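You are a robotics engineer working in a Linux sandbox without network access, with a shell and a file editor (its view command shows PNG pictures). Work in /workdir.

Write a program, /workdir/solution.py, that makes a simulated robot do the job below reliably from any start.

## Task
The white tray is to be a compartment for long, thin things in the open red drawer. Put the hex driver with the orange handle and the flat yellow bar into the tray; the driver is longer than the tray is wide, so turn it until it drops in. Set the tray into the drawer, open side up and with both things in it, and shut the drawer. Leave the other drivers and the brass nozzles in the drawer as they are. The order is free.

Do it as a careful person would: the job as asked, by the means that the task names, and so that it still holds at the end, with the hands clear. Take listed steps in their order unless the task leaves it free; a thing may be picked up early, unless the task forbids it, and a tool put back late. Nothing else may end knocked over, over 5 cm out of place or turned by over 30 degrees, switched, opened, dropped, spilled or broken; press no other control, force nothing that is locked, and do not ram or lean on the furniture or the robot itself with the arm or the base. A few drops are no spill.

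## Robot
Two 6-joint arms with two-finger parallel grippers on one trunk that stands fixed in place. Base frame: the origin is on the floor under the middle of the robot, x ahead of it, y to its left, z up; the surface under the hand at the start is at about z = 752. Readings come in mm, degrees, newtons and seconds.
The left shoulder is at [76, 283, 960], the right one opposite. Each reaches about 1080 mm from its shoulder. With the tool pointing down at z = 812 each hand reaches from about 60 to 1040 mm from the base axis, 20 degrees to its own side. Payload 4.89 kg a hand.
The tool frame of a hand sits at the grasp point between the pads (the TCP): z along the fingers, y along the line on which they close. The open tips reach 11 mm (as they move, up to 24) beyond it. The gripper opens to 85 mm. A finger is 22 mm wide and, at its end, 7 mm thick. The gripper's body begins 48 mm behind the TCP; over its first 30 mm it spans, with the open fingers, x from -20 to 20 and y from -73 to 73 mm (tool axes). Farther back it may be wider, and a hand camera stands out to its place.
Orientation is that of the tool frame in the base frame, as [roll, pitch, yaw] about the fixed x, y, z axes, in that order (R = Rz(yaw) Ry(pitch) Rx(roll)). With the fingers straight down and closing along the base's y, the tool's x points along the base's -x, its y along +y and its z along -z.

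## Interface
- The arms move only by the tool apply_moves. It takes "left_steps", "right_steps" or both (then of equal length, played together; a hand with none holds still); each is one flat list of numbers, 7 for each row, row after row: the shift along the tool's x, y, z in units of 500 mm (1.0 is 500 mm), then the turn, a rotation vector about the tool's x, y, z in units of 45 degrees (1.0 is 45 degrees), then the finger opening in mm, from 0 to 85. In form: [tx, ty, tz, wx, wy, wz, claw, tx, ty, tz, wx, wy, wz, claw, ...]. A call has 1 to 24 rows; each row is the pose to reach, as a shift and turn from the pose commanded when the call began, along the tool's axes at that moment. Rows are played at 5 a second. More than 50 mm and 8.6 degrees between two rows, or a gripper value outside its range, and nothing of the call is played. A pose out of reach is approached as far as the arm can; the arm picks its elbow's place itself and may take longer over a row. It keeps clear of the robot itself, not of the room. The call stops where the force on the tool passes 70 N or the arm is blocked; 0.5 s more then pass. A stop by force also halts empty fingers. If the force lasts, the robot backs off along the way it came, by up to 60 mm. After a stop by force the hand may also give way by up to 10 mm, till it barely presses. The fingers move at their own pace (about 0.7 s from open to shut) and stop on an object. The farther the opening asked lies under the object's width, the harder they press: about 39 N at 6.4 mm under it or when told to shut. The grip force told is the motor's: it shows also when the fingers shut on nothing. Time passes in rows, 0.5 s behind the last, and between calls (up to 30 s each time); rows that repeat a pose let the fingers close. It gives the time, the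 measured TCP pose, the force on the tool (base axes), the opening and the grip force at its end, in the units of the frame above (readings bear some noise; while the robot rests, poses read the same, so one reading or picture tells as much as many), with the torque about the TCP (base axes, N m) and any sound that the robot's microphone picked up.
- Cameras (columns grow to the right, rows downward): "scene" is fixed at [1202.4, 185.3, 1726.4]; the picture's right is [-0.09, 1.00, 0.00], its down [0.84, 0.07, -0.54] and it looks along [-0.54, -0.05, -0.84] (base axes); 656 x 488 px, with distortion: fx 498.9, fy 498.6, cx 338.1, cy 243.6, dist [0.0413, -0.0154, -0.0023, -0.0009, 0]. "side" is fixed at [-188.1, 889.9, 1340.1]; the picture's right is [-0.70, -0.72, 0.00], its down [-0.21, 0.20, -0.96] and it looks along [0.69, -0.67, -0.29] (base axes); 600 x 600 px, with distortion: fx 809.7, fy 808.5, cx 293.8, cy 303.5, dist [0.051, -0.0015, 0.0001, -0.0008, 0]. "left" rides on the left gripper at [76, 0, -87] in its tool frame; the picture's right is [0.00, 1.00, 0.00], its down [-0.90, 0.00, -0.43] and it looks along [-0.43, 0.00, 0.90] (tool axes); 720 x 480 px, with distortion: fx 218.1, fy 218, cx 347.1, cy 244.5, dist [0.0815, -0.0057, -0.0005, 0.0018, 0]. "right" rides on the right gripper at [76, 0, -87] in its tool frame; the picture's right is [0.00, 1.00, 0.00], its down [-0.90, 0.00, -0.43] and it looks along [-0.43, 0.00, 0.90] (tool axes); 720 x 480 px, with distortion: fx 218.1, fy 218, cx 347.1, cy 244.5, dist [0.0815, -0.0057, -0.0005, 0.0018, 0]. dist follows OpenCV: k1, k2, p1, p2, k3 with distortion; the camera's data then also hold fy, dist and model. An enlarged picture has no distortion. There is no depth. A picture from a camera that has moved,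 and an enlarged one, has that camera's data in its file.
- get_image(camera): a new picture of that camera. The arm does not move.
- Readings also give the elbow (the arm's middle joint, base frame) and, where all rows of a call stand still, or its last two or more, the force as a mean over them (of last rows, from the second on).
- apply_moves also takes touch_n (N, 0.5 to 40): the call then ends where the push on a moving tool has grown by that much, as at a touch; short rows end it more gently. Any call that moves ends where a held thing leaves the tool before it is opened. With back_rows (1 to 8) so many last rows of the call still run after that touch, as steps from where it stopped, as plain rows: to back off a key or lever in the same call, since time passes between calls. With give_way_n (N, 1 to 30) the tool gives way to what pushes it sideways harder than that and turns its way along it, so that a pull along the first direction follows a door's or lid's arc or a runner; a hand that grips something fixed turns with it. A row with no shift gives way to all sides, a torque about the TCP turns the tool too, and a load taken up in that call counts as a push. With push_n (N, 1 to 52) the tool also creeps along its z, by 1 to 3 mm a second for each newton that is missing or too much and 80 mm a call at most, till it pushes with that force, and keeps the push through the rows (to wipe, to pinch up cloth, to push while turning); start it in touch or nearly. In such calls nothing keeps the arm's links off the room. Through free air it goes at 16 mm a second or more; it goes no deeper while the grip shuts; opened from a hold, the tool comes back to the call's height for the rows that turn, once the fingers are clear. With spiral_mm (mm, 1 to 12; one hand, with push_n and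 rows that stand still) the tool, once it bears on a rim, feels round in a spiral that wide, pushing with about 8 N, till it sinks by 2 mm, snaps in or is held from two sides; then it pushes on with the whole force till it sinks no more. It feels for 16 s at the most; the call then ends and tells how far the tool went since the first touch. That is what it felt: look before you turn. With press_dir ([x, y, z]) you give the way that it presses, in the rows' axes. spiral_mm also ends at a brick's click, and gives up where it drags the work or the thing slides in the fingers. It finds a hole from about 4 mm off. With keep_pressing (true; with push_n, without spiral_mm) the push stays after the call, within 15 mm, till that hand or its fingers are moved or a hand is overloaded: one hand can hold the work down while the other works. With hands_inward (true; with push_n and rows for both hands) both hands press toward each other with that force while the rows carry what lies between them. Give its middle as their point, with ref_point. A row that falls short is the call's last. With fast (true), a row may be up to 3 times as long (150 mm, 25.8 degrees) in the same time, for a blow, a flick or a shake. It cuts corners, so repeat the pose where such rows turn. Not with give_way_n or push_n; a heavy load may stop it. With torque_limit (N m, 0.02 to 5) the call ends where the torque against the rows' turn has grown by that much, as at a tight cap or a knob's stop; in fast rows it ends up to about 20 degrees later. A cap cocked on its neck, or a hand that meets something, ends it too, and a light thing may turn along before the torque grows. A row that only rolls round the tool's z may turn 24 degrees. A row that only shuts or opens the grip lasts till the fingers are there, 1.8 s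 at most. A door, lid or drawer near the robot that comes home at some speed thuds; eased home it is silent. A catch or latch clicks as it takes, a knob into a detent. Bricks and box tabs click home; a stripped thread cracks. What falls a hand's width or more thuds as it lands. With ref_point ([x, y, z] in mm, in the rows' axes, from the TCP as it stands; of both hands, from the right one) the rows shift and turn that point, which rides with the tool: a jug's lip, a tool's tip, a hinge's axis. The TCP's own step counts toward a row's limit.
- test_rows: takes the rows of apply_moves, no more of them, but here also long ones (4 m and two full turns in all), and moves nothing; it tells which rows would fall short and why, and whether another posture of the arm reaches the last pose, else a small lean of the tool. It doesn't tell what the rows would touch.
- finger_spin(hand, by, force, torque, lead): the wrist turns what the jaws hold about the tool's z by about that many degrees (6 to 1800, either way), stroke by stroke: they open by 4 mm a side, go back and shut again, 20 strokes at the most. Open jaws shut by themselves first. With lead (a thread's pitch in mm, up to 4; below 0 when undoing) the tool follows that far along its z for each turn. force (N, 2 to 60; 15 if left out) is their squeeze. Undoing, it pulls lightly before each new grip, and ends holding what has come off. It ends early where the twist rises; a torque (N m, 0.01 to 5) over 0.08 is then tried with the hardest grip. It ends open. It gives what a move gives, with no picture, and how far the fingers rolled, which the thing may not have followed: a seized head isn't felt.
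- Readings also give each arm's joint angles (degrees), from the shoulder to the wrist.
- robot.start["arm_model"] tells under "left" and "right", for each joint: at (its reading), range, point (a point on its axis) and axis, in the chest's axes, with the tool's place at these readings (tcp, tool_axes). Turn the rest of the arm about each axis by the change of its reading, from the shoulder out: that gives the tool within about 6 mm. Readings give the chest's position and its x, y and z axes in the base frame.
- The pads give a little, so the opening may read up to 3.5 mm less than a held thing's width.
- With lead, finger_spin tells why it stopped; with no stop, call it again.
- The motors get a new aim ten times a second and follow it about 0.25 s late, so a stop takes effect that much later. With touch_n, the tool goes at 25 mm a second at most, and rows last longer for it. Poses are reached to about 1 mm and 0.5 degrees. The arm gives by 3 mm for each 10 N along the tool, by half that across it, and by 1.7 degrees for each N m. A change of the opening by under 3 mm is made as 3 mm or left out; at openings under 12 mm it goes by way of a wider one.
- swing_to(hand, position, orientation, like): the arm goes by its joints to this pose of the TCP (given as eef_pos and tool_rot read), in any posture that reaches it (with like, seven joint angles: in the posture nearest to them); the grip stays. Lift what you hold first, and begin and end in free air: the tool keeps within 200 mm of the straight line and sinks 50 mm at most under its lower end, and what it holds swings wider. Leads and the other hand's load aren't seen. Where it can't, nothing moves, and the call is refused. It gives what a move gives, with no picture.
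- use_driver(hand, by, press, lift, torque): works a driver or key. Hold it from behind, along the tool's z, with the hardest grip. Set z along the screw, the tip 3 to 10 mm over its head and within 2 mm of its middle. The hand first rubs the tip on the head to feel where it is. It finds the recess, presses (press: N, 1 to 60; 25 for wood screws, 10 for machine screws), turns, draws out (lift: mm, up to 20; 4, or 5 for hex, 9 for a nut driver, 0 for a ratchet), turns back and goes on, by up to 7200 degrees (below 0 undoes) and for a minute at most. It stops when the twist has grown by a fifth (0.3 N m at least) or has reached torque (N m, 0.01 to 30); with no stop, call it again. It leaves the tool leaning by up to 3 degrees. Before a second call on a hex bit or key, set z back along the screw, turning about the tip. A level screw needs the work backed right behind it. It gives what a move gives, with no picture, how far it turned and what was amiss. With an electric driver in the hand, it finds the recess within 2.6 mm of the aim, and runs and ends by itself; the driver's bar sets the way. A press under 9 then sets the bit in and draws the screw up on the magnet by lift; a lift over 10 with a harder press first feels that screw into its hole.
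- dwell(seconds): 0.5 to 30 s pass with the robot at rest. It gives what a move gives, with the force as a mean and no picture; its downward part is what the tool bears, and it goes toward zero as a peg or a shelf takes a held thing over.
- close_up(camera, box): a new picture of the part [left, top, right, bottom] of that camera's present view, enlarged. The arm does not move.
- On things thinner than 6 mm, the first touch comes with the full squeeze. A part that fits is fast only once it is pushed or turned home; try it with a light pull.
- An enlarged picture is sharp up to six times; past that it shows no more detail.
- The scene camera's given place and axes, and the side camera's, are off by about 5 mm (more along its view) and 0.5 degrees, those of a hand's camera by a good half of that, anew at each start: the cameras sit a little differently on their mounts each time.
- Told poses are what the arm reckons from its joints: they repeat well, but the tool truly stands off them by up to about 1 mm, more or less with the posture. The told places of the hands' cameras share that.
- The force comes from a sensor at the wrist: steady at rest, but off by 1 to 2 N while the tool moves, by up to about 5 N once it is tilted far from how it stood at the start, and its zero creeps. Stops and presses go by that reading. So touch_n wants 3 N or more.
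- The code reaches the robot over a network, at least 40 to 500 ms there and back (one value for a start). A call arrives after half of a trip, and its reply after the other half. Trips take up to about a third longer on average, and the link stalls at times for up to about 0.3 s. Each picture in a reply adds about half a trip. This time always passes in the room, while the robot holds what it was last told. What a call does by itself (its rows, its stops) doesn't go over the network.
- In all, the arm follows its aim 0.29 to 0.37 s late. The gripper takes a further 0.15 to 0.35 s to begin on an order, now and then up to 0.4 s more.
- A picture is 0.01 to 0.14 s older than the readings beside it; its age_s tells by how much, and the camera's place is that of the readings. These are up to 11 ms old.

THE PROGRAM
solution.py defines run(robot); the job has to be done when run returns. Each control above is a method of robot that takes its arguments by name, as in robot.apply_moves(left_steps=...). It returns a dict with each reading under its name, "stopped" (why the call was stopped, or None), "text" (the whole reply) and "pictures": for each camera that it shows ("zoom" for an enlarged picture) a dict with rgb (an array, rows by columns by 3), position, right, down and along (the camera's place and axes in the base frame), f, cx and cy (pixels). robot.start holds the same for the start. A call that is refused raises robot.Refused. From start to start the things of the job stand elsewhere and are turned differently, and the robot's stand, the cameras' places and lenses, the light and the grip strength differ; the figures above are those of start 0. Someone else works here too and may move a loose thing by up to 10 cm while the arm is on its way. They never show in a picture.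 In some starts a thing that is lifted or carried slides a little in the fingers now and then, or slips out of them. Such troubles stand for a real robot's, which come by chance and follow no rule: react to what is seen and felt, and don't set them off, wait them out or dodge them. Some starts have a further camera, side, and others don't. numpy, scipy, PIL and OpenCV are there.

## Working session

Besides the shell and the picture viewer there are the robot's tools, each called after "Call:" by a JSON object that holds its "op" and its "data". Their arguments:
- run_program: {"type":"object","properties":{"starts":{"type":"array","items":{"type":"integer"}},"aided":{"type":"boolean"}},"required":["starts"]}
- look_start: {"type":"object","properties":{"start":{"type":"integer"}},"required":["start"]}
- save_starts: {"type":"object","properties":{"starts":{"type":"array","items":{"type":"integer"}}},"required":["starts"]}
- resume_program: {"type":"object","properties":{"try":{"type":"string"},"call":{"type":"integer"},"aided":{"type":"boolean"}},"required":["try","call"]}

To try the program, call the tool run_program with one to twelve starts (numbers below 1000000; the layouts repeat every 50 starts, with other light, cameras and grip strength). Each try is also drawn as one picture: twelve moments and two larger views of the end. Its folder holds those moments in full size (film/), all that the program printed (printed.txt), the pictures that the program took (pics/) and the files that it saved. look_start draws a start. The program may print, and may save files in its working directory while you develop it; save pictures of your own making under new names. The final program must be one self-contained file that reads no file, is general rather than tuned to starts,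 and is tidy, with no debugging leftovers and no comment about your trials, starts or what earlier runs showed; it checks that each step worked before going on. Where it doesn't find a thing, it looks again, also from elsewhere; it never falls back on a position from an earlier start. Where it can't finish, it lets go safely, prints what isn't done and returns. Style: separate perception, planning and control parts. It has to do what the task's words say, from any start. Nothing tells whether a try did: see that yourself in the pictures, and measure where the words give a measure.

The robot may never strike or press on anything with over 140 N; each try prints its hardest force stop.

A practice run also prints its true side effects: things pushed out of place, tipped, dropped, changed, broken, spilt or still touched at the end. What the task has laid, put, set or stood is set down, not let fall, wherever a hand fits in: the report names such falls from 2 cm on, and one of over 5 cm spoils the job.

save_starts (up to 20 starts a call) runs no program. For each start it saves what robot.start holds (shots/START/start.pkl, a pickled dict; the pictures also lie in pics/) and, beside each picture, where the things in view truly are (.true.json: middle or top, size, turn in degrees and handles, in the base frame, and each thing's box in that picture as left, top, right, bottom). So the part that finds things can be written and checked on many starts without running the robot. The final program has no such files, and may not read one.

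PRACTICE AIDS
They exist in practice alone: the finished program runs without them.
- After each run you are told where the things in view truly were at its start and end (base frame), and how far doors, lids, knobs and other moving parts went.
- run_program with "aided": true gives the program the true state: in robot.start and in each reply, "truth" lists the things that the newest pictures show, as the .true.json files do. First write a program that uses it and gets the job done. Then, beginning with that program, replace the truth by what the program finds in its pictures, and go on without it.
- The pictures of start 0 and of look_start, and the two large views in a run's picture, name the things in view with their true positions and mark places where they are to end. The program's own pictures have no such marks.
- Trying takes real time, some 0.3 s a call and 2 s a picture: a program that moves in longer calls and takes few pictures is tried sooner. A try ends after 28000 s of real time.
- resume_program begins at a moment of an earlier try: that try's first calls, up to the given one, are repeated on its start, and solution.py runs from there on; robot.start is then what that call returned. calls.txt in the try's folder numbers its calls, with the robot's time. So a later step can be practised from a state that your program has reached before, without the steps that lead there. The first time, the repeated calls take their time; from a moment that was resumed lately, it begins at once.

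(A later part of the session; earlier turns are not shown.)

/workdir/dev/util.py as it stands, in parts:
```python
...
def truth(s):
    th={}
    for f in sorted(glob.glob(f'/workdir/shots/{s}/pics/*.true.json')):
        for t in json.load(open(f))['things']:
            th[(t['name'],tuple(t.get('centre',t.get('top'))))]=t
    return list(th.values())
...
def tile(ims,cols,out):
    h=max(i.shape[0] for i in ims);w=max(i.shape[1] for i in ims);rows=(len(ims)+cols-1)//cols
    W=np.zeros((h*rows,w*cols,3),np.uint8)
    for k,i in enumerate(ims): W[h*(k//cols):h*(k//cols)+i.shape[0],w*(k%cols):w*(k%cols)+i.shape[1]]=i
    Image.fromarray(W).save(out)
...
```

View /workdir/v/a.png

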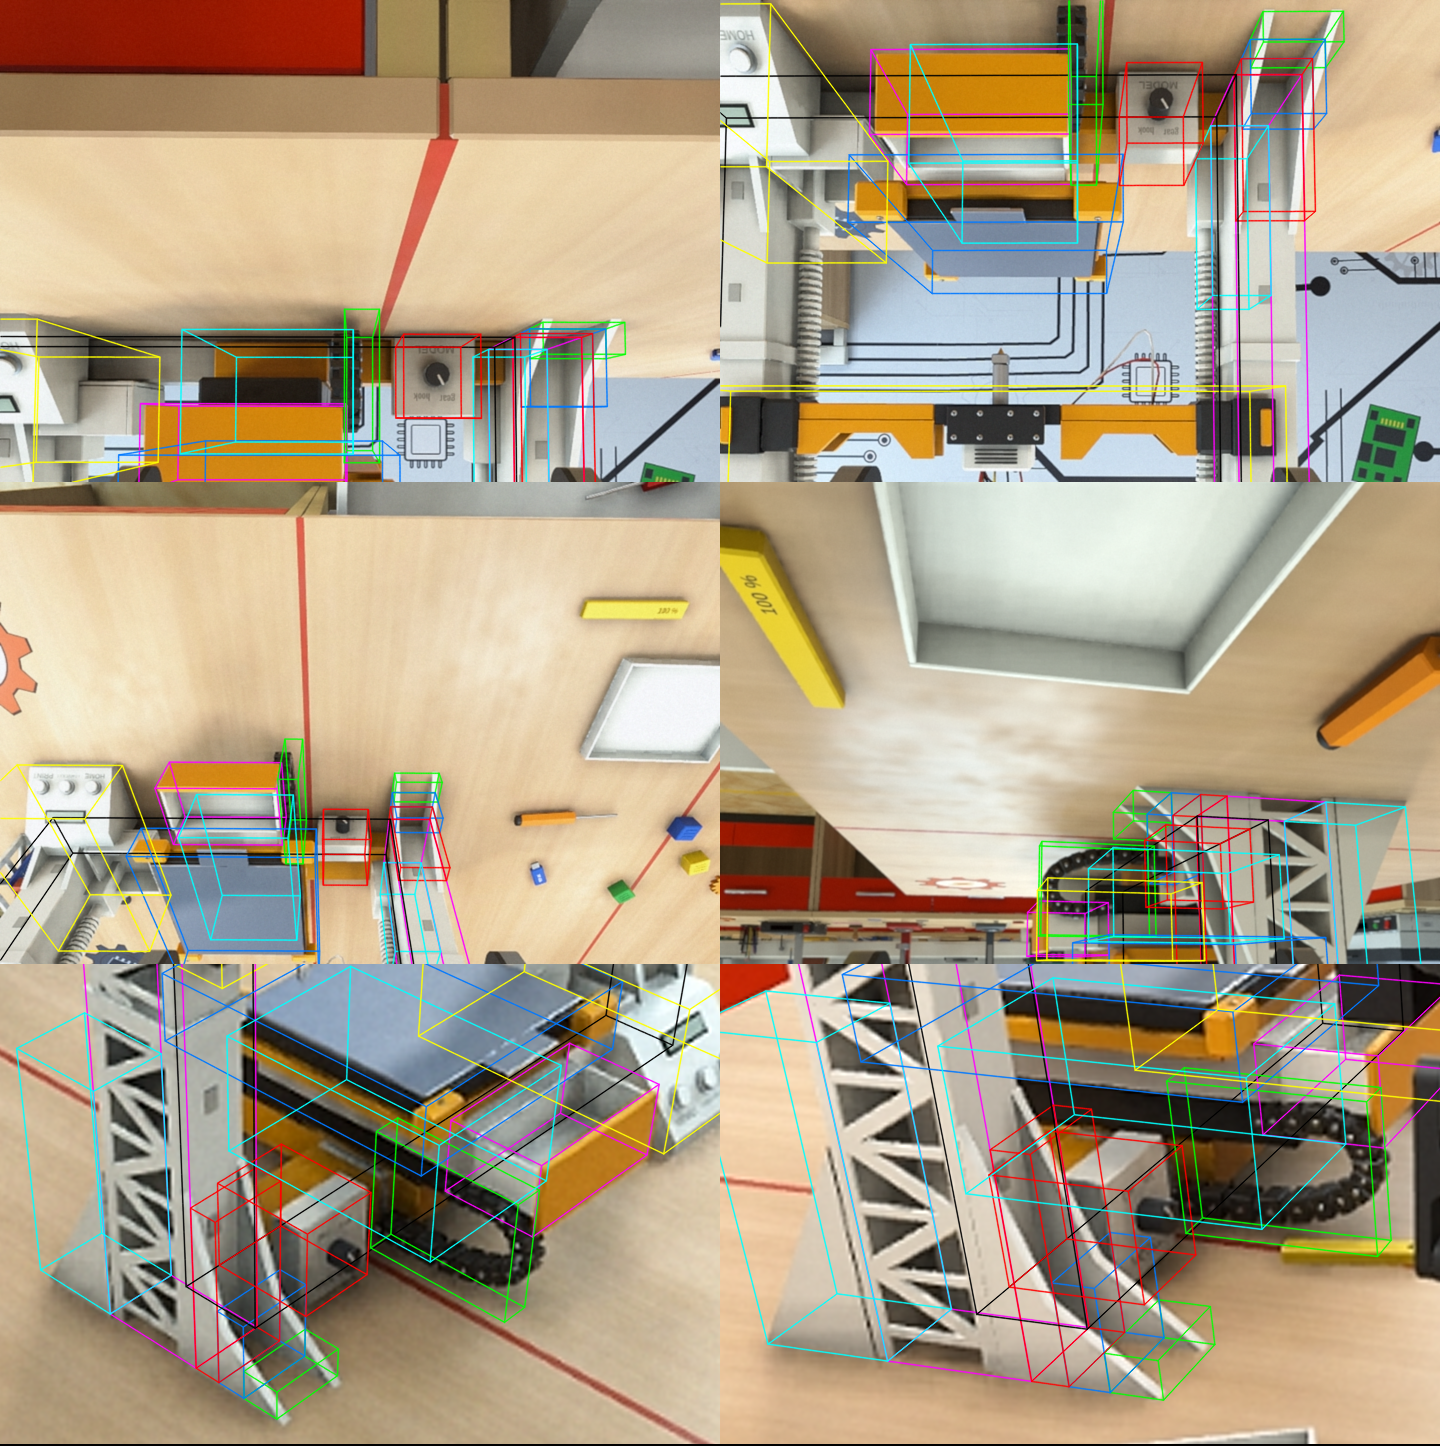

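View /workdir/v/b.png

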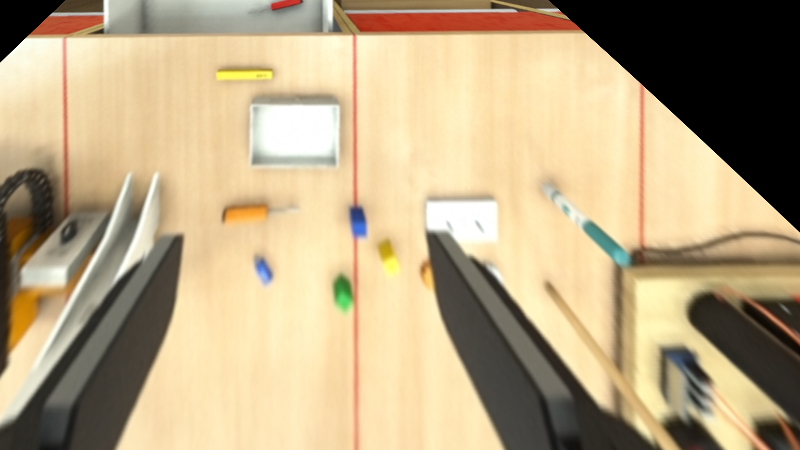

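```bash
mkdir -p /workdir/src; cd /workdir/src; cat > 00_head.py <<'E'
"""Put the orange hex driver and the yellow bar into the white tray, set the tray
into the open red drawer, and shut the drawer.

The parts are, in this order: shapes, perception, planning, control, and the job,
which ties them together.  Lengths are in mm, angles in degrees, forces in N.
A pose is a 4 x 4 matrix, in the base frame unless its name says otherwise.
"""
import heapq
import itertools
from dataclasses import dataclass, field, replace

import cv2
import numpy as np
from scipy.spatial.transform import Rotation

HANDS = ("left", "right")


class Setback(Exception):
    """A step did not work out; the job looks again and goes on from what it sees."""


# ======================================================================================
# Shapes
# ======================================================================================

def turn(axis, degrees):
    """Poses that only turn about the x, y or z axis; the angle may be an array."""
    angle = np.radians(np.asarray(degrees, float))
    i, j = {"x": (1, 2), "y": (2, 0), "z": (0, 1)}[axis]
    pose = np.tile(np.eye(4), angle.shape + (1, 1))
    pose[..., i, i] = pose[..., j, j] = np.cos(angle)
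    pose[..., j, i] = np.sin(angle)
    pose[..., i, j] = -np.sin(angle)
    return pose


def frame(x=0.0, y=0.0, z=0.0, yaw=0.0):
    """Level poses; the arguments may be arrays."""
    x, y, z, yaw = np.broadcast_arrays(x, y, z, yaw)
    pose = turn("z", yaw)
    pose[..., :3, 3] = np.stack([x, y, z], -1)
    return pose


def inverse(pose):
    return np.linalg.inv(pose)


def transform(pose, points):
    """Points given in the frame of one or many poses, in the outer frame."""
    return np.asarray(points, float) @ np.swapaxes(pose[..., :3, :3], -1, -2) + pose[..., None, :3, 3]


def wrap(degrees, period=360.0):
    return (degrees + period / 2) % period - period / 2


def yaw_of(pose):
    return np.degrees(np.arctan2(-pose[..., 0, 1], pose[..., 1, 1]))


def tilt_of(pose):
    return np.degrees(np.arccos(np.clip(pose[..., 2, 2], -1, 1)))


def levelled(pose, z):
    return frame(pose[0, 3], pose[1, 3], z, yaw_of(pose))


def distance(a, b):
    return np.linalg.norm(a[..., :3, 3] - b[..., :3, 3], axis=-1)


def angle_between(a, b):
    trace = np.sum(a[..., :3, :3] * b[..., :3, :3], axis=(-1, -2))
    return np.degrees(np.arccos(np.clip((trace - 1) / 2, -1, 1)))


def grid(*axes):
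    """All combinations of the values, as one flat array for each axis."""
    return [a.ravel().astype(float) for a in np.meshgrid(*axes, indexing="ij")]


def corners(box):
    """A box is (x from, x to, y from, y to, z from, z to)."""
    return np.array(list(itertools.product(box[0:2], box[2:4], box[4:6])), float)


@dataclass(frozen=True, eq=False)
class Kind:
    """A thing of the job, in its own frame: x along it, the origin under its middle."""
    name: str
    colour: str
    outline: np.ndarray   # corners of the convex part that has this colour
    parts: tuple          # boxes that make it up
    thickness: float      # between the pads
    balance: float        # x of its centre of mass
    sites: tuple          # where to take it: x, y, the floor under the tips, direction

    @property
    def extent(self):
        points = np.concatenate([corners(part) for part in self.parts])
        return np.stack([points.min(0), points.max(0)], 1).ravel()


TRAY_FLOOR = 3.0
TRAY_INSIDE = (82.0, 57.0)
TRAY = Kind(
    "tray", "grey", corners((-85, 85, -60, 60, 0, 22)),
    parts=((-85, 85, -60, 60, 0, TRAY_FLOOR), (-85, 85, -60, -57, 0, 22), (-85, 85, 57, 60, 0, 22),
           (-85, -82, -60, 60, 0, 22), (82, 85, -60, 60, 0, 22)),
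    thickness=3.0, balance=0.0,
    sites=tuple([(x, y, TRAY_FLOOR, 0) for x in (0, -15, 15, -35, 35, -58, 58) for y in (-58.5, 58.5)]
                + [(x, y, TRAY_FLOOR, 90) for y in (0, -33, 33) for x in (-83.5, 83.5)]))
DRIVER = Kind(
    "driver", "orange",
    np.array([(x, y, z) for x in (-70, 12) for y, z in ((-11, 9.5), (-5.5, 19), (5.5, 19), (11, 9.5))]
             + [(12, -5.5, 0), (12, 5.5, 0)], float),
    parts=((-77, 12, -11, 11, 0, 20), (12, 77, -2, 2, 8, 12)),
    thickness=19.0, balance=-24.0,
    sites=tuple((x, 0, 0, 0) for x in (-24, -36, -12, -56, -2)))
BAR = Kind(
    "bar", "yellow", corners((-55, 55, -8, 8, 0, 10)),
    parts=((-55, 55, -8, 8, 0, 10),),
    thickness=16.0, balance=0.0,
    sites=tuple((x, 0, 0, 0) for x in (0, -14, 14, -30, 30, -43, 43)))
TOOLS = (DRIVER, BAR)

# The bench's frame: on the floor under its front edge, abreast of the drawer's middle,
# with x into the bench.  The printer is part of the bench.
BENCH_TOP = 900.0
BENCH_SLAB = (0, 900, -1000, 1500, 876, BENCH_TOP)
BENCH_BODY = ((2, 900, -1000, -262, 0, 876), (2, 900, 262, 1500, 0, 876))
WORK_AREA = (0, 540, -560, 660)
PRINTER = (
    (352, 520, -169, -105, 900, 1380),   # near tower
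    (272, 304, -169, -105, 900, 925),    # its foot, in steps
    (304, 329, -169, -105, 900, 965),
    (329, 352, -169, -105, 900, 1060),
    (342, 445, -700, -129, 1195, 1300),  # gantry
    (352, 445, -700, -169, 900, 1380),   # frame
    (222, 304, -462, -322, 965, 1026),   # bin under the bed
    (222, 354, -334, -309, 935, 1005),   # cable chain
    (245, 354, -334, -309, 912, 935),
    (294, 555, -507, -279, 1005, 1062),  # bed
    (309, 525, -462, -317, 900, 1005),
    (334, 425, -272, -203, 900, 975),    # dial
    (262, 525, -707, -557, 900, 1030))   # control panel

# The drawer's frame: on the floor under the middle of its front's outer face, x into it.
DRAWER_FLOOR = 752.0
DRAWER_SHUT = 2.0   # x of this frame in the bench's, with the drawer home
DRAWER_INSIDE = (25, 407, -246, 246)
DRAWER_FRONT = (0, 16, -269, 269, 720, 874)
DRAWER_BOX = ((16, 25, -256, 256, 742, 853), (16, 417, -256, -246, 742, 853),
              (16, 417, 246, 256, 742, 853), (16, 417, -256, 256, 742, DRAWER_FLOOR))

# The robot.
TRUNK = ((-160, 160, -545, 545, 0, 800), (-35, 35, -35, 35, 800, 1900))
TOOL_DOWN = np.diag([-1.0, 1.0, -1.0, 1.0])
FINGER_HALF_WIDTH = 11.0
FINGER_TIP, FINGER_ROOT = 7.0, 14.0   # thickness
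WIDE_OPEN = 85.0


def tip_reach(opening):
    """How far the finger tips stand beyond the TCP; they move on an arc."""
    return np.sqrt(57.0 ** 2 - ((np.asarray(opening, float) - 11) / 2) ** 2) - 32.7


@dataclass
class World:
    """What has been seen so far."""
    bench: np.ndarray = None
    drawer: np.ndarray = None
    things: dict = field(default_factory=dict)     # Kind -> pose
    clutter: list = field(default_factory=list)    # (pose, box) of other things on the bench
    contents: list = field(default_factory=list)   # (pose, box) of other things in the drawer

    def with_things(self, changes):
        """A copy in which things stand elsewhere, or (None) are taken away."""
        things = {kind: pose for kind, pose in {**self.things, **changes}.items() if pose is not None}
        return replace(self, things=things)

    def on_bench(self, kind):
        return self.things[kind][2, 3] > BENCH_TOP - 30

    def within_tray(self, kind):
        """Whether the tool lies between the tray's walls, and on its floor."""
        if kind not in self.things or TRAY not in self.things:
            return False
        pose = inverse(self.things[TRAY]) @ self.things[kind]
        reach = np.abs(transform(pose, np.concatenate([corners(part) for part in kind.parts]))).max(0)
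        return bool(np.all(reach[:2] < np.add(TRAY_INSIDE, 3.0)) and tilt_of(pose) < 5.0
                    and abs(pose[2, 3] - TRAY_FLOOR) < 8.0)

    def loose_tools(self):
        return [kind for kind in TOOLS if not self.within_tray(kind)]

    def load(self):
        """The tools that ride in the tray, with their poses in its frame."""
        return {kind: inverse(self.things[TRAY]) @ self.things[kind] for kind in TOOLS if self.within_tray(kind)}

    def drawer_gap(self):
        return DRAWER_SHUT - (inverse(self.bench) @ self.drawer)[0, 3]


E
cat > 20_plan.py <<'E'
# ======================================================================================
# Planning: reach and clearance
# ======================================================================================

FAR = 40.0           # clearances are told up to this
CARRY_HEIGHT = 36.0  # under a carried thing: it clears the tray's rim and the clutter
DRAG_HEIGHT = 3.0    # for a thing taken off its balance, which is drawn along the top
APPROACH = 60.0      # the last stretch to a grasp, along the fingers
TIP_GAP = 1.5        # between the finger tips and what the thing lies on


class Arm:
    """Closed-form kinematics of an arm with its elbow up, from the robot's own model."""
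    ROLL_LIMIT = 169.0

    def __init__(self, start, hand):
        model = start["arm_model"][hand]
        point = np.array(model["point"]) + start["chest position"]
        self.side = 1.0 if hand == "left" else -1.0
        self.base = np.array([*point[0, :2], point[1, 2]])
        across = np.array(model["axis"][1])
        self.offsets = (point - self.base) @ across
        flat = point - np.outer(self.offsets, across)
        self.upper, self.fore = np.linalg.norm(flat[3] - flat[1]), np.linalg.norm(flat[4] - flat[3])
        self.wrist = np.linalg.norm(point[6] - point[5])
        axis = np.array(model["tool_axes"][2])
        tcp = np.array(model["tcp"]) + start["chest position"]
        self.tool = (tcp - point[5]) @ axis

    def solve(self, poses):
        """For tool poses: how much is to spare before a joint's end or the stretched arm
        (in degrees; below 0 is out of reach), the wrist's roll, and points along the arm."""
        x, z = poses[:, :3, 0], poses[:, :3, 2]
        hub = poses[:, :3, 3] - self.tool * z
        d = hub - self.base
        out = np.sqrt(np.maximum(d[:, 0] ** 2 + d[:, 1] ** 2 - self.offsets[6] ** 2, 1.0))
        heading = np.arctan2(d[:, 1], d[:, 0]) - np.arctan2(self.offsets[6], out)
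        u = np.stack([np.cos(heading), np.sin(heading), 0 * heading], 1)
        v = np.stack([-u[:, 1], u[:, 0], u[:, 2]], 1)
        link = np.cross(z, v)
        link /= np.maximum(np.linalg.norm(link, axis=1, keepdims=True), 1e-6)
        ahead, up = out - self.wrist * np.sum(link * u, 1), d[:, 2] - self.wrist * link[:, 2]
        bend = (ahead ** 2 + up ** 2 - self.upper ** 2 - self.fore ** 2) / (2 * self.upper * self.fore)
        elbow = np.arccos(np.clip(bend, -1, 1))
        shoulder = np.arctan2(ahead, up) - np.arctan2(self.fore * np.sin(elbow), self.upper + self.fore * np.cos(elbow))
        pitch = np.degrees(shoulder + elbow + np.arctan2(link[:, 2], np.sum(link * u, 1)))
        roll = np.degrees(np.arctan2(np.sum(x * np.cross(z, link), 1), -np.sum(x * link, 1)))
        sideways = np.degrees(np.arcsin(np.abs(np.sum(z * v, 1)).clip(0, 1)))
        spare = np.min([np.degrees(elbow) - 13, 155 - np.degrees(elbow), 100 - np.degrees(shoulder),
                        np.degrees(shoulder) + 60, 60 - sideways, pitch + 55, 260 - pitch,
                        (self.ROLL_LIMIT - np.abs(roll)) * 2, (ahead - 120) / 4], 0)
        joint = self.base + self.upper * (np.sin(shoulder)[:, None] * u + np.cos(shoulder)[:, None] * [0, 0, 1])
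        inner = hub - self.wrist * link
        outer = inner + (self.offsets[4] - self.offsets[6]) * v
        joint_out = joint + self.offsets[3] * v
        points = [hub, hub - 25 * z, (hub + inner) / 2, inner, inner - 25 * link, (inner + outer) / 2, outer,
                  *(outer + (joint_out - outer) * share for share in (0.2, 0.4, 0.6, 0.8)),
                  joint_out, joint + self.offsets[1] * v]
        return spare, roll, np.stack(points, 1)

    RADII = np.array([48, 48, 48, 50, 50, 50, 52, 50, 50, 52, 56, 68, 68], float)


def hand_spheres(opening):
    """Spheres that cover the hand at each opening: centres in the tool's frame, and radii."""
    half, tip = opening / 2, tip_reach(opening)
    knuckle, elbow = (half + 18, tip - 44), (56 + opening * 0.17, -62 - opening * 0.28)
    side = [(x, half + 3.5, tip - 3.5, 3.5) for x in (-7.5, 0, 7.5)]
    side += [(x, half + 7, tip - up, 7.0) for x in (-5, 5) for up in (12, 21, 30)]
    side += [(x, half + 7, tip - 42, 8.0) for x in (-7, 7)]
    for share, x in itertools.product((0.0, 0.33, 0.66, 1.0), (-10, 10)):
        y, z = (a + (b - a) * share for a, b in zip(knuckle, elbow))
        side.append((x * (0.6 + 0.4 * share), y, z, 10.0 + share))
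    side.append((0, 24, -78, 23.0))
    body = [(0, 0, -64, 23.0), (-42, 0, -100, 28.0), (81, 0, -97, 25.0), (55, 0, -112, 14.0)]
    body += [(0, 0, z, 42.0) for z in (-118, -145, -172, -200)]
    spheres = side + [(x, -y, z, r) for x, y, z, r in side] + body
    centres = np.stack([np.stack(np.broadcast_arrays(x, y, z, opening)[:3], -1) for x, y, z, _ in spheres], -2)
    return centres, np.array([sphere[3] for sphere in spheres])


def thing_points(kind):
    """Points along the outer edges of a thing, in its frame."""
    points = []
    for box in kind.parts:
        xs, ys = (np.linspace(low, high, int((high - low) / 16) + 2) for low, high in (box[0:2], box[2:4]))
        points += [(x, y, z) for x in xs for y in ys for z in box[4:6]
                   if x in box[0:2] or y in box[2:4]]
    return np.unique(np.array(points), axis=0)


class Room:
    """The obstacles, each a box with a margin for how well its place is known."""

    def __init__(self, world, without=()):
        self.boxes = [(np.eye(4), box, 10.0) for box in TRUNK]
        if world.bench is not None:
            self.boxes += [(world.bench, BENCH_SLAB, 0.0)]
            self.boxes += [(world.bench, box, 0.0) for box in BENCH_BODY]
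            self.boxes += [(world.bench, box, 6.0) for box in PRINTER]
            self.boxes += [(world.drawer, box, 0.0) for box in (DRAWER_FRONT, *DRAWER_BOX)]
        self.boxes += [(pose, box, 3.0) for pose, box in world.clutter + world.contents]
        self.boxes += [(pose, box, 1.0) for kind, pose in world.things.items() if kind not in without
                       for box in kind.parts]

    def clearance(self, points, radii=0.0, floor=-np.inf):
        """The least gap for each set of spheres; what ends at or under `floor` is left out."""
        points = np.asarray(points, np.float32)
        radii = np.asarray(radii, np.float32)
        least = np.full(len(points), FAR)
        if not len(points):
            return least
        low, high = points.min(1) - radii.max() - FAR, points.max(1) + radii.max() + FAR
        for pose, box, margin in self.boxes:
            ends = transform(pose, corners(box))
            if ends[:, 2].max() <= floor + 0.5:
                continue
            near = np.flatnonzero(np.all((low < ends.max(0)) & (high > ends.min(0)), 1))
            if len(near):
                middle, half = ends.mean(0).astype(np.float32), np.float32(np.diff(box)[::2] / 2)
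                beyond = np.abs((points[near] - middle) @ np.float32(pose[:3, :3])) - half
                gap = np.linalg.norm(np.maximum(beyond, 0), axis=-1) + np.minimum(beyond.max(-1), 0)
                least[near] = np.minimum(least[near], (gap - radii).min(1) - margin)
        return least

    def check(self, arm, poses, opening, floor=-np.inf, carried=None):
        """Clearance and joint reserve for tool poses; out of reach, the clearance is -FAR.
        The tips may come down to `floor`.  `carried` holds points in the tool's frame."""
        spare, _, links = arm.solve(poses)
        clear = np.full(len(poses), -FAR)
        ok = np.flatnonzero(spare > 0)
        centres, radii = hand_spheres(np.broadcast_to(opening, len(poses))[ok].astype(float))
        centres = transform(poses[ok], centres)
        above = (centres[..., 2] - radii).min(1) - np.broadcast_to(floor, len(poses))[ok]
        gaps = [self.clearance(centres, radii, np.max(floor)), self.clearance(links[ok], Arm.RADII),
                np.where(above > 0, FAR, above)]
        if carried is not None:
            gaps.append(self.clearance(transform(poses[ok], carried), floor=np.max(floor)))
        clear[ok] = np.min(gaps, 0)
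        return clear, spare


def strain(clear, spare):
    """The cost of being close to obstacles and to the ends of the arm's range."""
    return 1.5 * np.maximum(12 - clear, 0) + 0.6 * np.maximum(15 - spare, 0)


# ======================================================================================
# Planning: paths
# ======================================================================================

def line(a, b, winding=0):
    """Closely spaced poses on the straight way; the turn about the vertical comes apart
    from the rest, so that what is held level at both ends stays level."""
    spin = wrap(yaw_of(b) - yaw_of(a)) + 360 * winding
    rest = Rotation.from_matrix((turn("z", -spin) @ b)[:3, :3] @ a[:3, :3].T).as_rotvec()
    count = int(max(distance(a, b) / 8, (abs(spin) + np.degrees(np.linalg.norm(rest))) / 2.5)) + 2
    share = np.linspace(0, 1, count)[:, None]
    poses = turn("z", spin * share[:, 0])
    poses[:, :3, :3] = poses[:, :3, :3] @ Rotation.from_rotvec(rest * share).as_matrix() @ a[:3, :3]
    poses[:, :3, 3] = a[:3, 3] + (b - a)[:3, 3] * share
    return poses


def straight_way(room, arm, a, b, opening, wanted, floor=-np.inf, carried=None):
    """The straight way, turning whichever way the wrist allows, if it keeps the wanted
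    clearance or at least what its ends have.  Else None."""
    short = wrap(yaw_of(b) - yaw_of(a))
    for winding in (0, -np.sign(short)):
        poses = line(a, b, winding)
        spare, roll, _ = arm.solve(poses)
        if spare.min() > min(0, spare[0] - 1) and np.abs(np.diff(roll)).max() < 90:
            clear = room.check(arm, poses[spare > 0], opening, floor, carried)[0]
            if len(clear) and clear.min() >= min(wanted, clear[0] - 1, clear[-1] - 1):
                return poses
    return None


def plan_path(room, arm, start, goal, opening, carried=None):
    """Poses from start to goal, by as few and short detours as will do; None if none does."""
    nodes = [start, goal]
    for end in (start, goal):
        back = np.append((arm.base - end[:3, 3])[:2], 0)
        back /= np.linalg.norm(back)
        attitudes = [end] if carried is not None else [end, levelled(end, end[2, 3]) @ TOOL_DOWN]
        for pose, up, away in itertools.product(attitudes, (0, 50, 160), (0, 70, 180)):
            nodes.append(frame(*(back * away + [0, 0, up])) @ pose)
    nodes += [frame(*goal[:2, 3], start[2, 3]) @ frame(*-goal[:3, 3]) @ goal,
              frame(*start[:2, 3], goal[2, 3]) @ frame(*-start[:3, 3]) @ start]
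    nodes = np.array(nodes)
    usable = room.check(arm, nodes, opening, carried=carried)[0] > 10
    usable[:2] = True
    nodes = nodes[usable]
    length = distance(nodes[:, None], nodes[None]) + 1.5 * angle_between(nodes[:, None], nodes[None]) + 40
    queue, done = [(length[0, 1], 0.0, 0, 0)], {}
    while queue and 1 not in done:
        _, cost, node, parent = heapq.heappop(queue)
        if node in done:
            continue
        way = nodes[:1] if node == 0 else straight_way(room, arm, nodes[parent], nodes[node], opening, 10.0,
                                                       carried=carried)
        if way is not None:
            done[node] = way if node == 0 else np.concatenate([done[parent], way[1:]])
            for other in set(range(len(nodes))) - set(done):
                total = cost + length[node, other]
                heapq.heappush(queue, (total + length[other, 1], total, other, node))
    return done.get(1)


def plan_look(room, arm, camera_in_tool, target, reach, now, opening, avoid=()):
    """A tool pose that brings the target into the free part of the hand camera's picture,
    from about `reach` away and as steeply as may be, and not as in the poses to avoid."""
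    yaw, lean, away = grid(np.arange(-150, 151, 15), np.arange(-10, 41, 10), (reach, 0.8 * reach))
    poses = frame(yaw=yaw) @ TOOL_DOWN @ turn("y", -lean)
    cameras = poses @ camera_in_tool
    sight = cameras[:, :3, :3] @ [0.0, -np.sin(np.radians(19)), np.cos(np.radians(19))]
    poses[:, :3, 3] = target - away[:, None] * sight - cameras[:, :3, 3]
    clear, spare = room.check(arm, poses, opening)
    cost = np.degrees(np.arccos(-sight[:, 2])) + 0.1 * np.abs(yaw) + 0.04 * angle_between(poses, now)
    cost += 50 * (1 - away / reach) + strain(clear - 20, spare)
    for other in avoid:
        cost += np.maximum(90 - angle_between(poses, other), 0)
    cost[clear < 15] = np.inf
    return poses[np.argmin(cost)] if np.isfinite(cost.min()) else None


# ======================================================================================
# Planning: grasps and places
# ======================================================================================

@dataclass
class Grasp:
    hand: str
    kind: Kind
    tool: np.ndarray   # the tool in the thing's frame, as the fingers come down
    held: np.ndarray   # the same once they have shut, which squares the thing up
    floor: float       # what lies under the tips, over the thing's foot
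    opening: float
    balanced: bool     # the thing hangs level from this grasp
    cost: float

    def pick_pose(self, world):
        return world.things[self.kind] @ self.tool

    def hover_pose(self, world):
        return self.pick_pose(world) @ frame(z=-APPROACH)

    def lift_height(self):
        return CARRY_HEIGHT if self.balanced else DRAG_HEIGHT


def release_opening(kind):
    return max(kind.thickness + 8, 14.0)


def riders(world, kind):
    """The thing and what moves with it."""
    return (kind, *world.load()) if kind is TRAY else (kind,)


def grasp_table(kind, plain):
    """Ways to take a thing, in its frame.  The fingers may lean along it, stand askew to
    it and cant a little sideways; `plain` keeps to the nearly upright, square ones."""
    leans = (0, -12, 12) if plain else (0, -12, 12, -24, 24, -35, 35, -45, 45, -55, 55)
    skews, cants = ((0,), (0,)) if plain else ((0, -12, 12, -24, 24), (0, -10, 10))
    site, flip, lean, skew, cant, slack = grid(range(len(kind.sites)), (0, 180), leans, skews, cants, (9.0, 4.5))
    x, y, floor, direction = np.array(kind.sites, float)[site.astype(int)].T
    slope, height = np.radians(np.abs(lean)), kind.extent[5] - floor
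    footprint = 2 * FINGER_HALF_WIDTH / np.cos(slope) + height * np.tan(slope)
    opening = kind.thickness / np.cos(np.radians(skew)) + footprint * np.tan(np.radians(np.abs(skew))) + 2 * slack
    opening = np.maximum(opening + height * np.tan(np.radians(np.abs(cant))), 13.0)
    attitude = TOOL_DOWN @ turn("y", lean) @ turn("x", cant)
    low_corner = FINGER_HALF_WIDTH * np.abs(attitude[:, 2, 0]) + (opening / 2 + FINGER_TIP) * np.abs(attitude[:, 2, 1])
    tips = frame(9 * attitude[:, 0, 2], 0, floor + TIP_GAP + low_corner)
    tool, held = (frame(x, y, 0, direction + flip + angle) @ tips @ attitude @ frame(z=-tip_reach(kind.thickness))
                  for angle in (skew, 0))
    offset = np.abs(np.where(direction == 0, x - kind.balance, 30 + np.abs(y)))
    balanced = (offset < 16) & (cant == 0)
    if kind is TRAY:
        balanced &= np.abs(lean) < 25
    cost = (0.5 * np.abs(lean) + 1.2 * np.abs(skew) + 2.5 * np.abs(cant) + 0.5 * offset + 1.5 * (9 - slack))
    keep = balanced if plain else slice(None)
    return tool[keep], held[keep], floor[keep], opening[keep], balanced[keep], cost[keep]


def find_grasps(world, arms, kind, plain=False):
    """The grasps that an arm can reach and come down to, cheapest first."""
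    pose = world.things[kind]
    tool, held, floor, opening, balanced, cost = grasp_table(kind, plain)
    room, others = Room(world), Room(world, without=riders(world, kind))
    beside = Room(world, without=(kind,))
    squared = pose @ tool @ inverse(held)
    points = thing_points(kind)
    squeeze = min(0.0, others.clearance(transform(pose, points)[None], floor=pose[2, 3])[0] - 2)
    grasps = []
    for hand, arm in arms.items():
        lifted = frame(z=np.where(balanced, CARRY_HEIGHT, DRAG_HEIGHT)) @ pose @ tool
        stages = [(beside, pose @ tool), (beside, lifted), (room, pose @ tool @ frame(z=-APPROACH)),
                  (beside, pose @ tool @ frame(z=-APPROACH / 3))]
        ok = np.flatnonzero(np.min([arm.solve(poses)[0] for _, poses in stages], 0) > 0)
        clear, spare = np.full(len(ok), FAR), np.full(len(ok), np.inf)
        for obstacles, poses in stages:
            stage = obstacles.check(arm, poses[ok], opening[ok], pose[2, 3] + floor[0])
            clear, spare = np.minimum(clear, stage[0]), np.minimum(spare, stage[1])
            ok, clear, spare = (values[clear > 0] for values in (ok, clear, spare))
        free = others.clearance(transform(squared[ok], points), floor=pose[2, 3]) > squeeze
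        rises = others.clearance(transform(frame(z=CARRY_HEIGHT) @ squared[ok], points)) > 0
        grasps += [Grasp(hand, kind, tool[i], held[i], floor[i], opening[i], bool(balanced[i] and up), cost[i] + extra)
                   for i, extra, up in zip(ok[free], strain(clear, spare)[free], rises[free])]
    return sorted(grasps, key=lambda grasp: grasp.cost)


def rate_places(world, arm, kind, held, places):
    """The cost of setting the held thing down at each pose and drawing the hand back."""
    room = Room(world, without=riders(world, kind))
    floor = places[:, 2, 3].min() + (TRAY_FLOOR if kind is TRAY else 0.0)
    tools = places @ held
    cost = np.zeros(len(places))
    for poses in (tools, frame(z=CARRY_HEIGHT) @ tools, tools @ frame(z=-APPROACH)):
        ok = np.flatnonzero(np.isfinite(cost))
        clear, spare = room.check(arm, poses[ok], release_opening(kind), floor - 2)
        cost[ok] = np.where(clear > 0, np.maximum(cost[ok], strain(clear, spare)), np.inf)
    return cost


def lanes_in_tray(world, kind):
    """Poses along the tray's length, and their costs: beside the other tool's lane, and
    leaving a strip along each long wall for the finger that will lift the tray."""
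    lane = 17.0 if kind is DRIVER else 25.0
    y, x, yaw = grid([side * (lane + more) for side in (-1, 1) for more in (0, 3, -4, 6, -10, 11)],
                     (0,) if kind is DRIVER else (0, -14, 14), (0, 180))
    places = levelled(world.things[TRAY], world.things[TRAY][2, 3]) @ frame(x, y, TRAY_FLOOR, yaw)
    others = Room(world, without=(kind, TRAY))
    free = others.clearance(transform(places, thing_points(kind)), floor=places[0, 2, 3]) > 3
    return places[free], (2.0 * np.abs(np.abs(y) - lane) + 0.3 * np.abs(x))[free]


def spots_in_drawer(world):
    """Tray poses on the drawer's floor with the most room around them, and their costs."""
    inside = (inverse(world.drawer) @ world.bench)[0, 3]
    x, y, yaw = grid(np.arange(DRAWER_INSIDE[0] + 62, inside - 62, 5), np.arange(-185, 186, 8), np.arange(-90, 90, 6))
    places = world.drawer @ frame(x, y, DRAWER_FLOOR, yaw)
    room = np.full(len(places), FAR)
    obstacles = [transform(pose, [(a, b, 0) for a in np.linspace(*box[0:2], 9) for b in box[2:4]])
                 for pose, box in world.contents]
    obstacles += [transform(pose, thing_points(kind)) for kind, pose in world.things.items()
                  if kind in world.loose_tools() and not world.on_bench(kind)]
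    for points in obstacles:
        beyond = np.abs(transform(inverse(places), points)[..., :2]) - TRAY.extent[1:4:2]
        room = np.minimum(room, (np.linalg.norm(np.maximum(beyond, 0), axis=-1)).min(1))
    ends = transform(frame(x, y, 0, yaw), corners(TRAY.extent))
    room = np.min([room, ends[..., 0].min(1) - DRAWER_INSIDE[0], inside - ends[..., 0].max(1),
                   DRAWER_INSIDE[3] - np.abs(ends[..., 1]).max(1)], 0)
    best = [i for i in np.argsort(-room)[:40] if room[i] > 4]
    return (np.concatenate([places[best], places[best] @ turn("z", 180)]), np.tile(2 * (FAR - room[best]), 2))


def best_place(world, arm, kind, held, goals, now):
    """The cheapest of the goals (poses and costs) for a thing that is held at `now`."""
    places, cost = goals
    if not len(places):
        return None, np.inf
    turning = np.abs(arm.solve(places @ held)[1] - arm.solve(now[None])[1])
    cost = cost + rate_places(world, arm, kind, held, places) + 0.04 * turning
    return (places[np.argmin(cost)], cost.min()) if np.isfinite(cost.min()) else (None, np.inf)


def distinct(grasps, count):
    """The cheapest grasps of each hand, skipping those that hold a thing the same way."""
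    chosen = {hand: {} for hand in HANDS}
    for grasp in grasps:
        if len(chosen[grasp.hand]) < count:
            key = (*np.round(grasp.held[:3, :3], 1).ravel(), *np.round(grasp.held[:2, 3] / 40))
            chosen[grasp.hand].setdefault(key, grasp)
    return sorted((grasp for of_hand in chosen.values() for grasp in of_hand.values()), key=lambda grasp: grasp.cost)


def plan_transfer(world, arms, grasps, goals):
    """The cheapest balanced grasp from which one of the goals can be reached, or None."""
    best, least = None, np.inf
    for grasp in distinct([grasp for grasp in grasps if grasp.balanced], 14):
        if grasp.cost >= least:
            break
        cost = best_place(world, arms[grasp.hand], grasp.kind, grasp.held, goals, grasp.pick_pose(world))[1]
        if grasp.cost + cost < least:
            best, least = grasp, grasp.cost + cost
    return best


def free_spots(world, kind):
    """Poses on the bench with room around them, and their costs, the nearest first."""
    now = world.things[kind]
    x, y, spin = grid(np.arange(40, 380, 20), np.arange(-380, 481, 25), (0, -25, 25, -50, 50, -90, 90))
    places = world.bench @ frame(x, y, BENCH_TOP)
    places[:, :3, :3] = turn("z", yaw_of(now) + spin)[:, :3, :3]
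    points = transform(places, thing_points(kind)[::2])
    room = Room(world, without=riders(world, kind)).clearance(points, floor=BENCH_TOP)
    room = np.minimum(room, transform(inverse(world.bench), points)[..., 0].min(1) + 10)
    cost = 0.15 * distance(places, now) + 0.2 * np.abs(spin) + 1.5 * np.maximum(32 - room, 0)
    order = [i for i in np.argsort(cost) if room[i] > 15]
    return places[order], cost[order]


def moved(world, kind, place):
    """The world after the thing, with all that rides on it, has been set at the place."""
    shift = place @ inverse(world.things[kind])
    return world.with_things({rider: shift @ world.things[rider] for rider in riders(world, kind)})


def plan_carry(world, arm, grasp, held, now, place):
    """The way of the tool from `now`, with the thing in hand, to above its place."""
    room = Room(world, without=riders(world, grasp.kind))
    carried = transform(inverse(held), thing_points(grasp.kind))
    above = frame(z=grasp.lift_height()) @ place @ held
    if grasp.balanced:
        return plan_path(room, arm, now, above, grasp.kind.thickness, carried)
    return straight_way(room, arm, now, above, grasp.kind.thickness, 2.0, place[2, 3], carried)


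def plan_relay(world, arms, grasps, serves, quick):
    """A grasp and a free spot on the bench to bring the thing to, where `serves` holds.
    `quick` weeds out spots at little cost.  None if there is no such pair."""
    kind = grasps[0].kind
    places, costs = free_spots(world, kind)
    keep = quick(places)
    places, costs = places[keep], costs[keep]
    grasps = distinct(grasps, 12)
    reach = [arms[grasp.hand].solve(frame(z=grasp.lift_height()) @ places @ grasp.held)[0] > 0 for grasp in grasps]
    pairs = sorted((costs[i] + grasp.cost + (0 if grasp.balanced else 15), i, g)
                   for g, grasp in enumerate(grasps) for i in np.flatnonzero(reach[g])[:150])
    verdicts = {}
    for _, i, g in pairs[:600]:
        grasp, arm = grasps[g], arms[grasps[g].hand]
        if not verdicts.get(i, True) or np.isinf(rate_places(world, arm, kind, grasp.held, places[i:i + 1])[0]):
            continue
        lifted = frame(z=grasp.lift_height()) @ grasp.pick_pose(world)
        if plan_carry(world, arm, grasp, grasp.held, lifted, places[i]) is None:
            continue
        verdicts[i] = serves(moved(world, kind, places[i]))
        if verdicts[i]:
            return grasp, places[i]
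    return None


# ======================================================================================
# Planning: what to move next
# ======================================================================================

@dataclass
class Move:
    """Take a thing by this grasp and bring it into the tray or the drawer, or to a spot."""
    grasp: Grasp
    goal: str
    spot: np.ndarray = None

    def goals(self, world):
        if self.goal == "tray":
            return lanes_in_tray(world, self.grasp.kind)
        if self.goal == "drawer":
            return spots_in_drawer(world)
        return self.spot[None], np.zeros(1)


def reached_upright(arm, places, reserve=8.0):
    """Whether the arm gets its fingers straight down over the middle of each pose."""
    poses = frame(z=30 + CARRY_HEIGHT) @ places @ TOOL_DOWN
    return np.maximum(arm.solve(poses)[0], arm.solve(poses @ turn("z", 90))[0]) > reserve


def plain_grasps(kind, hands):
    tool, held, floor, opening, balanced, cost = grasp_table(kind, plain=True)
    return [Grasp(hand, kind, tool[i], held[i], floor[i], opening[i], True, cost[i])
            for hand in hands for i in np.argsort(cost)]


def tray_serves(world, arms, drawer_spots, tool_grasps):
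    """Whether the tray can be filled where it stands, and be lifted into the drawer then."""
    for kind, grasps in tool_grasps.items():
        lanes = lanes_in_tray(world, kind)
        if plan_transfer(world, arms, grasps, lanes) is None:
            hands = {grasp.hand for grasp in grasps} or HANDS
            if plan_transfer(world, arms, plain_grasps(kind, hands), lanes) is None:
                return False
    return plan_transfer(world, arms, find_grasps(world, arms, TRAY, plain=True), drawer_spots) is not None


def plan_tray_relay(world, arms, drawer_spots, tool_grasps):
    grasps = find_grasps(world, arms, TRAY)
    if not grasps:
        return None
    needed = [{grasp.hand for grasp in of_tool} or HANDS for of_tool in tool_grasps.values()] + [HANDS]
    for reserve in (8.0, -12.9):
        def quick(places):
            reached = {hand: reached_upright(arms[hand], places, reserve) for hand in HANDS}
            return np.all([np.any([reached[hand] for hand in hands], 0) for hands in needed], 0)
        relay = plan_relay(world, arms, grasps, lambda after: tray_serves(after, arms, drawer_spots, tool_grasps), quick)
        if relay:
            return Move(relay[0], "bench", relay[1])
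    return None


def plan_tool_relay(world, arms, grasps):
    kind = grasps[0].kind
    lanes = lanes_in_tray(world, kind)
    hands = [hand for hand in HANDS if plan_transfer(world, arms, plain_grasps(kind, [hand]), lanes)]

    def serves(after):
        return plan_transfer(after, arms, find_grasps(after, arms, kind, plain=True), lanes) is not None

    def quick(places):
        return np.any([reached_upright(arms[hand], places) for hand in hands or HANDS], 0)

    relay = plan_relay(world, arms, grasps, serves, quick)
    return relay and Move(relay[0], "bench", relay[1])


def plan_move(world, arms):
    """The next thing to move: first the tray within reach, then the tools into it, by way
    of a handier spot if need be, and then the tray into the drawer.  None if nothing can be."""
    tool_grasps = {kind: find_grasps(world, arms, kind) for kind in world.loose_tools()}
    if world.on_bench(TRAY):
        drawer_spots = spots_in_drawer(world)
        if not tray_serves(world, arms, drawer_spots, tool_grasps):
            move = plan_tray_relay(world, arms, drawer_spots, tool_grasps)
            if move:
                return move
        if not tool_grasps:
            grasp = plan_transfer(world, arms, find_grasps(world, arms, TRAY), drawer_spots)
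            return grasp and Move(grasp, "drawer")
    for kind, grasps in tool_grasps.items():
        grasp = plan_transfer(world, arms, grasps, lanes_in_tray(world, kind))
        if grasp:
            return Move(grasp, "tray")
    for grasps in tool_grasps.values():
        move = grasps and plan_tool_relay(world, arms, grasps)
        if move:
            return move
    return None


E
cd /workdir/dev; cat > sim.py <<'E'
import sys,time,pickle,glob
import numpy as np
from util import truth, offset
def lib(parts=None):
    import types
    m=types.ModuleType('sol'); sys.modules['sol']=m
    src=''.join(open(f).read() for f in sorted(glob.glob('/workdir/src/[0-9]*.py')) if parts is None or f.split('/')[-1][0] in parts)
    open('/tmp/sol_lib.py','w').write(src)
    exec(compile(src,'/tmp/sol_lib.py','exec'),m.__dict__); return m
def true_world(S,s):
    off=offset(s); w=S.World(); F=S.frame
    w.bench=F(676+off[0],17+off[1]); w.drawer=F(378+off[0],17+off[1])
    for t in truth(s):
        if t['name']=='sorting tray': k=S.TRAY
        elif t['name']=='test bar': k=S.BAR
        elif t['name']=='hex driver' and t['centre'][2]>900: k=S.DRIVER
        else: continue
        w.things[k]=F(*t['centre'][:2],900,t['yaw'])
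    O=F(*off)
    w.clutter=[(O@F(x,y,900,a),(-l,l,-b,b,0,30)) for x,y,a,l,b in ((1036,310,0,18,18),(1106,370,25,18,18),(1176,280,50,18,18),(1140,120,30,27,12),(1040,525,0,42,72))]
    w.contents=[(O@F(548,y,752),(-9,9,-9,9,0,22)) for y in (-193,-157,-103,-64,-10)]+[(O@F(456,137,752,-78),(-77,77,-11,11,0,22)),(O@F(647,132,752,-77),(-77,77,-11,11,0,22))]
    return w
def desc(S,g):
    z=g.tool[:3,2]
    return f"{g.hand} {g.kind.name} tilt {np.degrees(np.arccos(-z[2])):.0f} skew {S.angle_between(g.tool,g.held):.0f} cant {np.degrees(np.arcsin(g.tool[2,1])):.0f} at {(g.tool@S.frame(z=24))[:2,3].round(0)} open {g.opening:.0f} bal {int(g.balanced)} cost {g.cost:.0f}"
def play(S,w,arms,verbose=True):
    log=[]
    for it in range(8):
        if not w.on_bench(S.TRAY) and not w.loose_tools(): return True,log
        t=time.time(); m=S.plan_move(w,arms); dt=time.time()-t
        if not m: log.append('   NO MOVE'); return False,log
        g=m.grasp; arm=arms[g.hand]
        now=S.frame(z=g.lift_height())@g.pick_pose(w)
        place,c=S.best_place(w,arm,g.kind,g.held,m.goals(w),now)
        home=w.bench@S.frame(-150,200*arm.side,1150)@S.TOOL_DOWN
        p0=S.plan_path(S.Room(w),arm,home,g.hover_pose(w),g.opening)
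        p=S.plan_carry(w,arm,g,g.held,now,place)
        log.append(f"   {desc(S,g)} -> {m.goal} {place[:2,3].round(0)} yaw {S.yaw_of(place):.0f} c {c:.0f} paths {None if p0 is None else len(p0)} {None if p is None else len(p)} t {dt:.1f}")
        if p is None or p0 is None: return False,log
        w=S.moved(w,g.kind,place)
    return False,log
if __name__=='__main__':
    S=lib('02')
    for s in map(int,sys.argv[1:]):
        st=pickle.load(open(f'/workdir/shots/{s}/start.pkl','rb'))
        arms={h:S.Arm(st,h) for h in S.HANDS}
        if s==0:
            for h in arms:
                a=arms[h]; print(a.base,a.offsets.round(1),a.upper,a.fore,a.wrist,a.tool)
        ok,log=play(S,true_world(S,s),arms); print(s,ok); print('\n'.join(log),flush=True)
E
python3 sim.py 0 1 2 3 6 9 10
```

```text
[ 60.  420.  960.1] [   0.  -138.  -138.    -7.    -7.  -134.  -134.1] 425.00004014215597 392.0585279845457 141.47409656894794 242.03512
[  60.  -420.   960.1] [  0. 138. 138.   7.   7. 134. 134.] 425.00436312573913 391.9444600335469 141.4003536063472 241.99085000000008
0 True
   left driver tilt 45 skew 12 cant 0 at [-30.  -1.] open 48 bal 1 cost 37 -> tray [876. 187.] yaw 89 c 16 paths 66 21 t 1.4
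   left bar tilt 0 skew 0 cant 0 at [0. 0.] open 34 bal 1 cost 0 -> tray [834. 187.] yaw 89 c 17 paths 40 18 t 1.3
   left tray tilt 0 skew 0 cant 0 at [ 0. 58.] open 21 bal 1 cost 11 -> drawer [545. 144.] yaw -78 c 59 paths 55 60 t 1.6
1 True
   left driver tilt 0 skew 0 cant 0 at [-24.   0.] open 37 bal 1 cost 0 -> tray [763. 240.] yaw 166 c 17 paths 54 26 t 1.1
   right bar tilt 12 skew 0 cant 0 at [2. 0.] open 34 bal 1 cost 16 -> tray [753. 200.] yaw -14 c 19 paths 53 57 t 0.8
   left tray tilt 0 skew 0 cant 0 at [  0. -58.] open 21 bal 1 cost 11 -> drawer [545. 144.] yaw 102 c 60 paths 39 47 t 1.7
2 True
   left driver tilt 0 skew 0 cant 0 at [-24.   0.] open 37 bal 1 cost 0 -> tray [805.   9.] yaw -8 c 17 paths 49 18 t 1.4
   right bar tilt 24 skew 0 cant 0 at [-4.  0.] open 34 bal 1 cost 15 -> tray [800. -33.] yaw 172 c 17 paths 47 32 t 1.0
   left tray tilt 0 skew 0 cant 0 at [  0. -58.] open 21 bal 1 cost 11 -> drawer [495.  94.] yaw 102 c 61 paths 50 54 t 1.8
3 True
   right driver tilt 0 skew 0 cant 0 at [-24.   0.] open 37 bal 1 cost 0 -> tray [894. -24.] yaw 55 c 17 paths 65 36 t 1.5
   right bar tilt 12 skew 0 cant 0 at [2. 0.] open 34 bal 1 cost 6 -> tray [928. -48.] yaw 55 c 18 paths 40 44 t 1.0
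   right tray tilt 0 skew 0 cant 0 at [  0. -58.] open 21 bal 1 cost 13 -> drawer [505.  78.] yaw -78 c 60 paths 61 73 t 1.7
6 False
   right driver tilt 0 skew 0 cant 0 at [-24.   0.] open 37 bal 1 cost 0 -> tray [717.  66.] yaw 37 c 18 paths 49 18 t 1.6
   NO MOVE
9 False
   left tray tilt 24 skew 0 cant 0 at [ 4. 58.] open 21 bal 1 cost 12 -> bench [896.  62.] yaw -13 c 0 paths 62 14 t 1.7
   left driver tilt 0 skew 0 cant 0 at [-24.   0.] open 37 bal 1 cost 0 -> tray [900.  79.] yaw -13 c 17 paths 45 32 t 0.7
   NO MOVE
10 True
   left tray tilt 45 skew 0 cant 0 at [-6. 58.] open 21 bal 0 cost 25 -> bench [886.  37.] yaw 92 c 0 paths 58 21 t 1.8
   left driver tilt 0 skew 0 cant 0 at [-24.   0.] open 37 bal 1 cost 0 -> tray [869.  36.] yaw -88 c 18 paths 45 32 t 1.4
   left bar tilt 12 skew 0 cant 0 at [-2.  0.] open 34 bal 1 cost 6 -> tray [911.  38.] yaw 92 c 17 paths 54 28 t 1.3
   right tray tilt 0 skew 0 cant 0 at [ 0. 58.] open 21 bal 1 cost 11 -> drawer [605.  78.] yaw 102 c 59 paths 52 56 t 1.6
```

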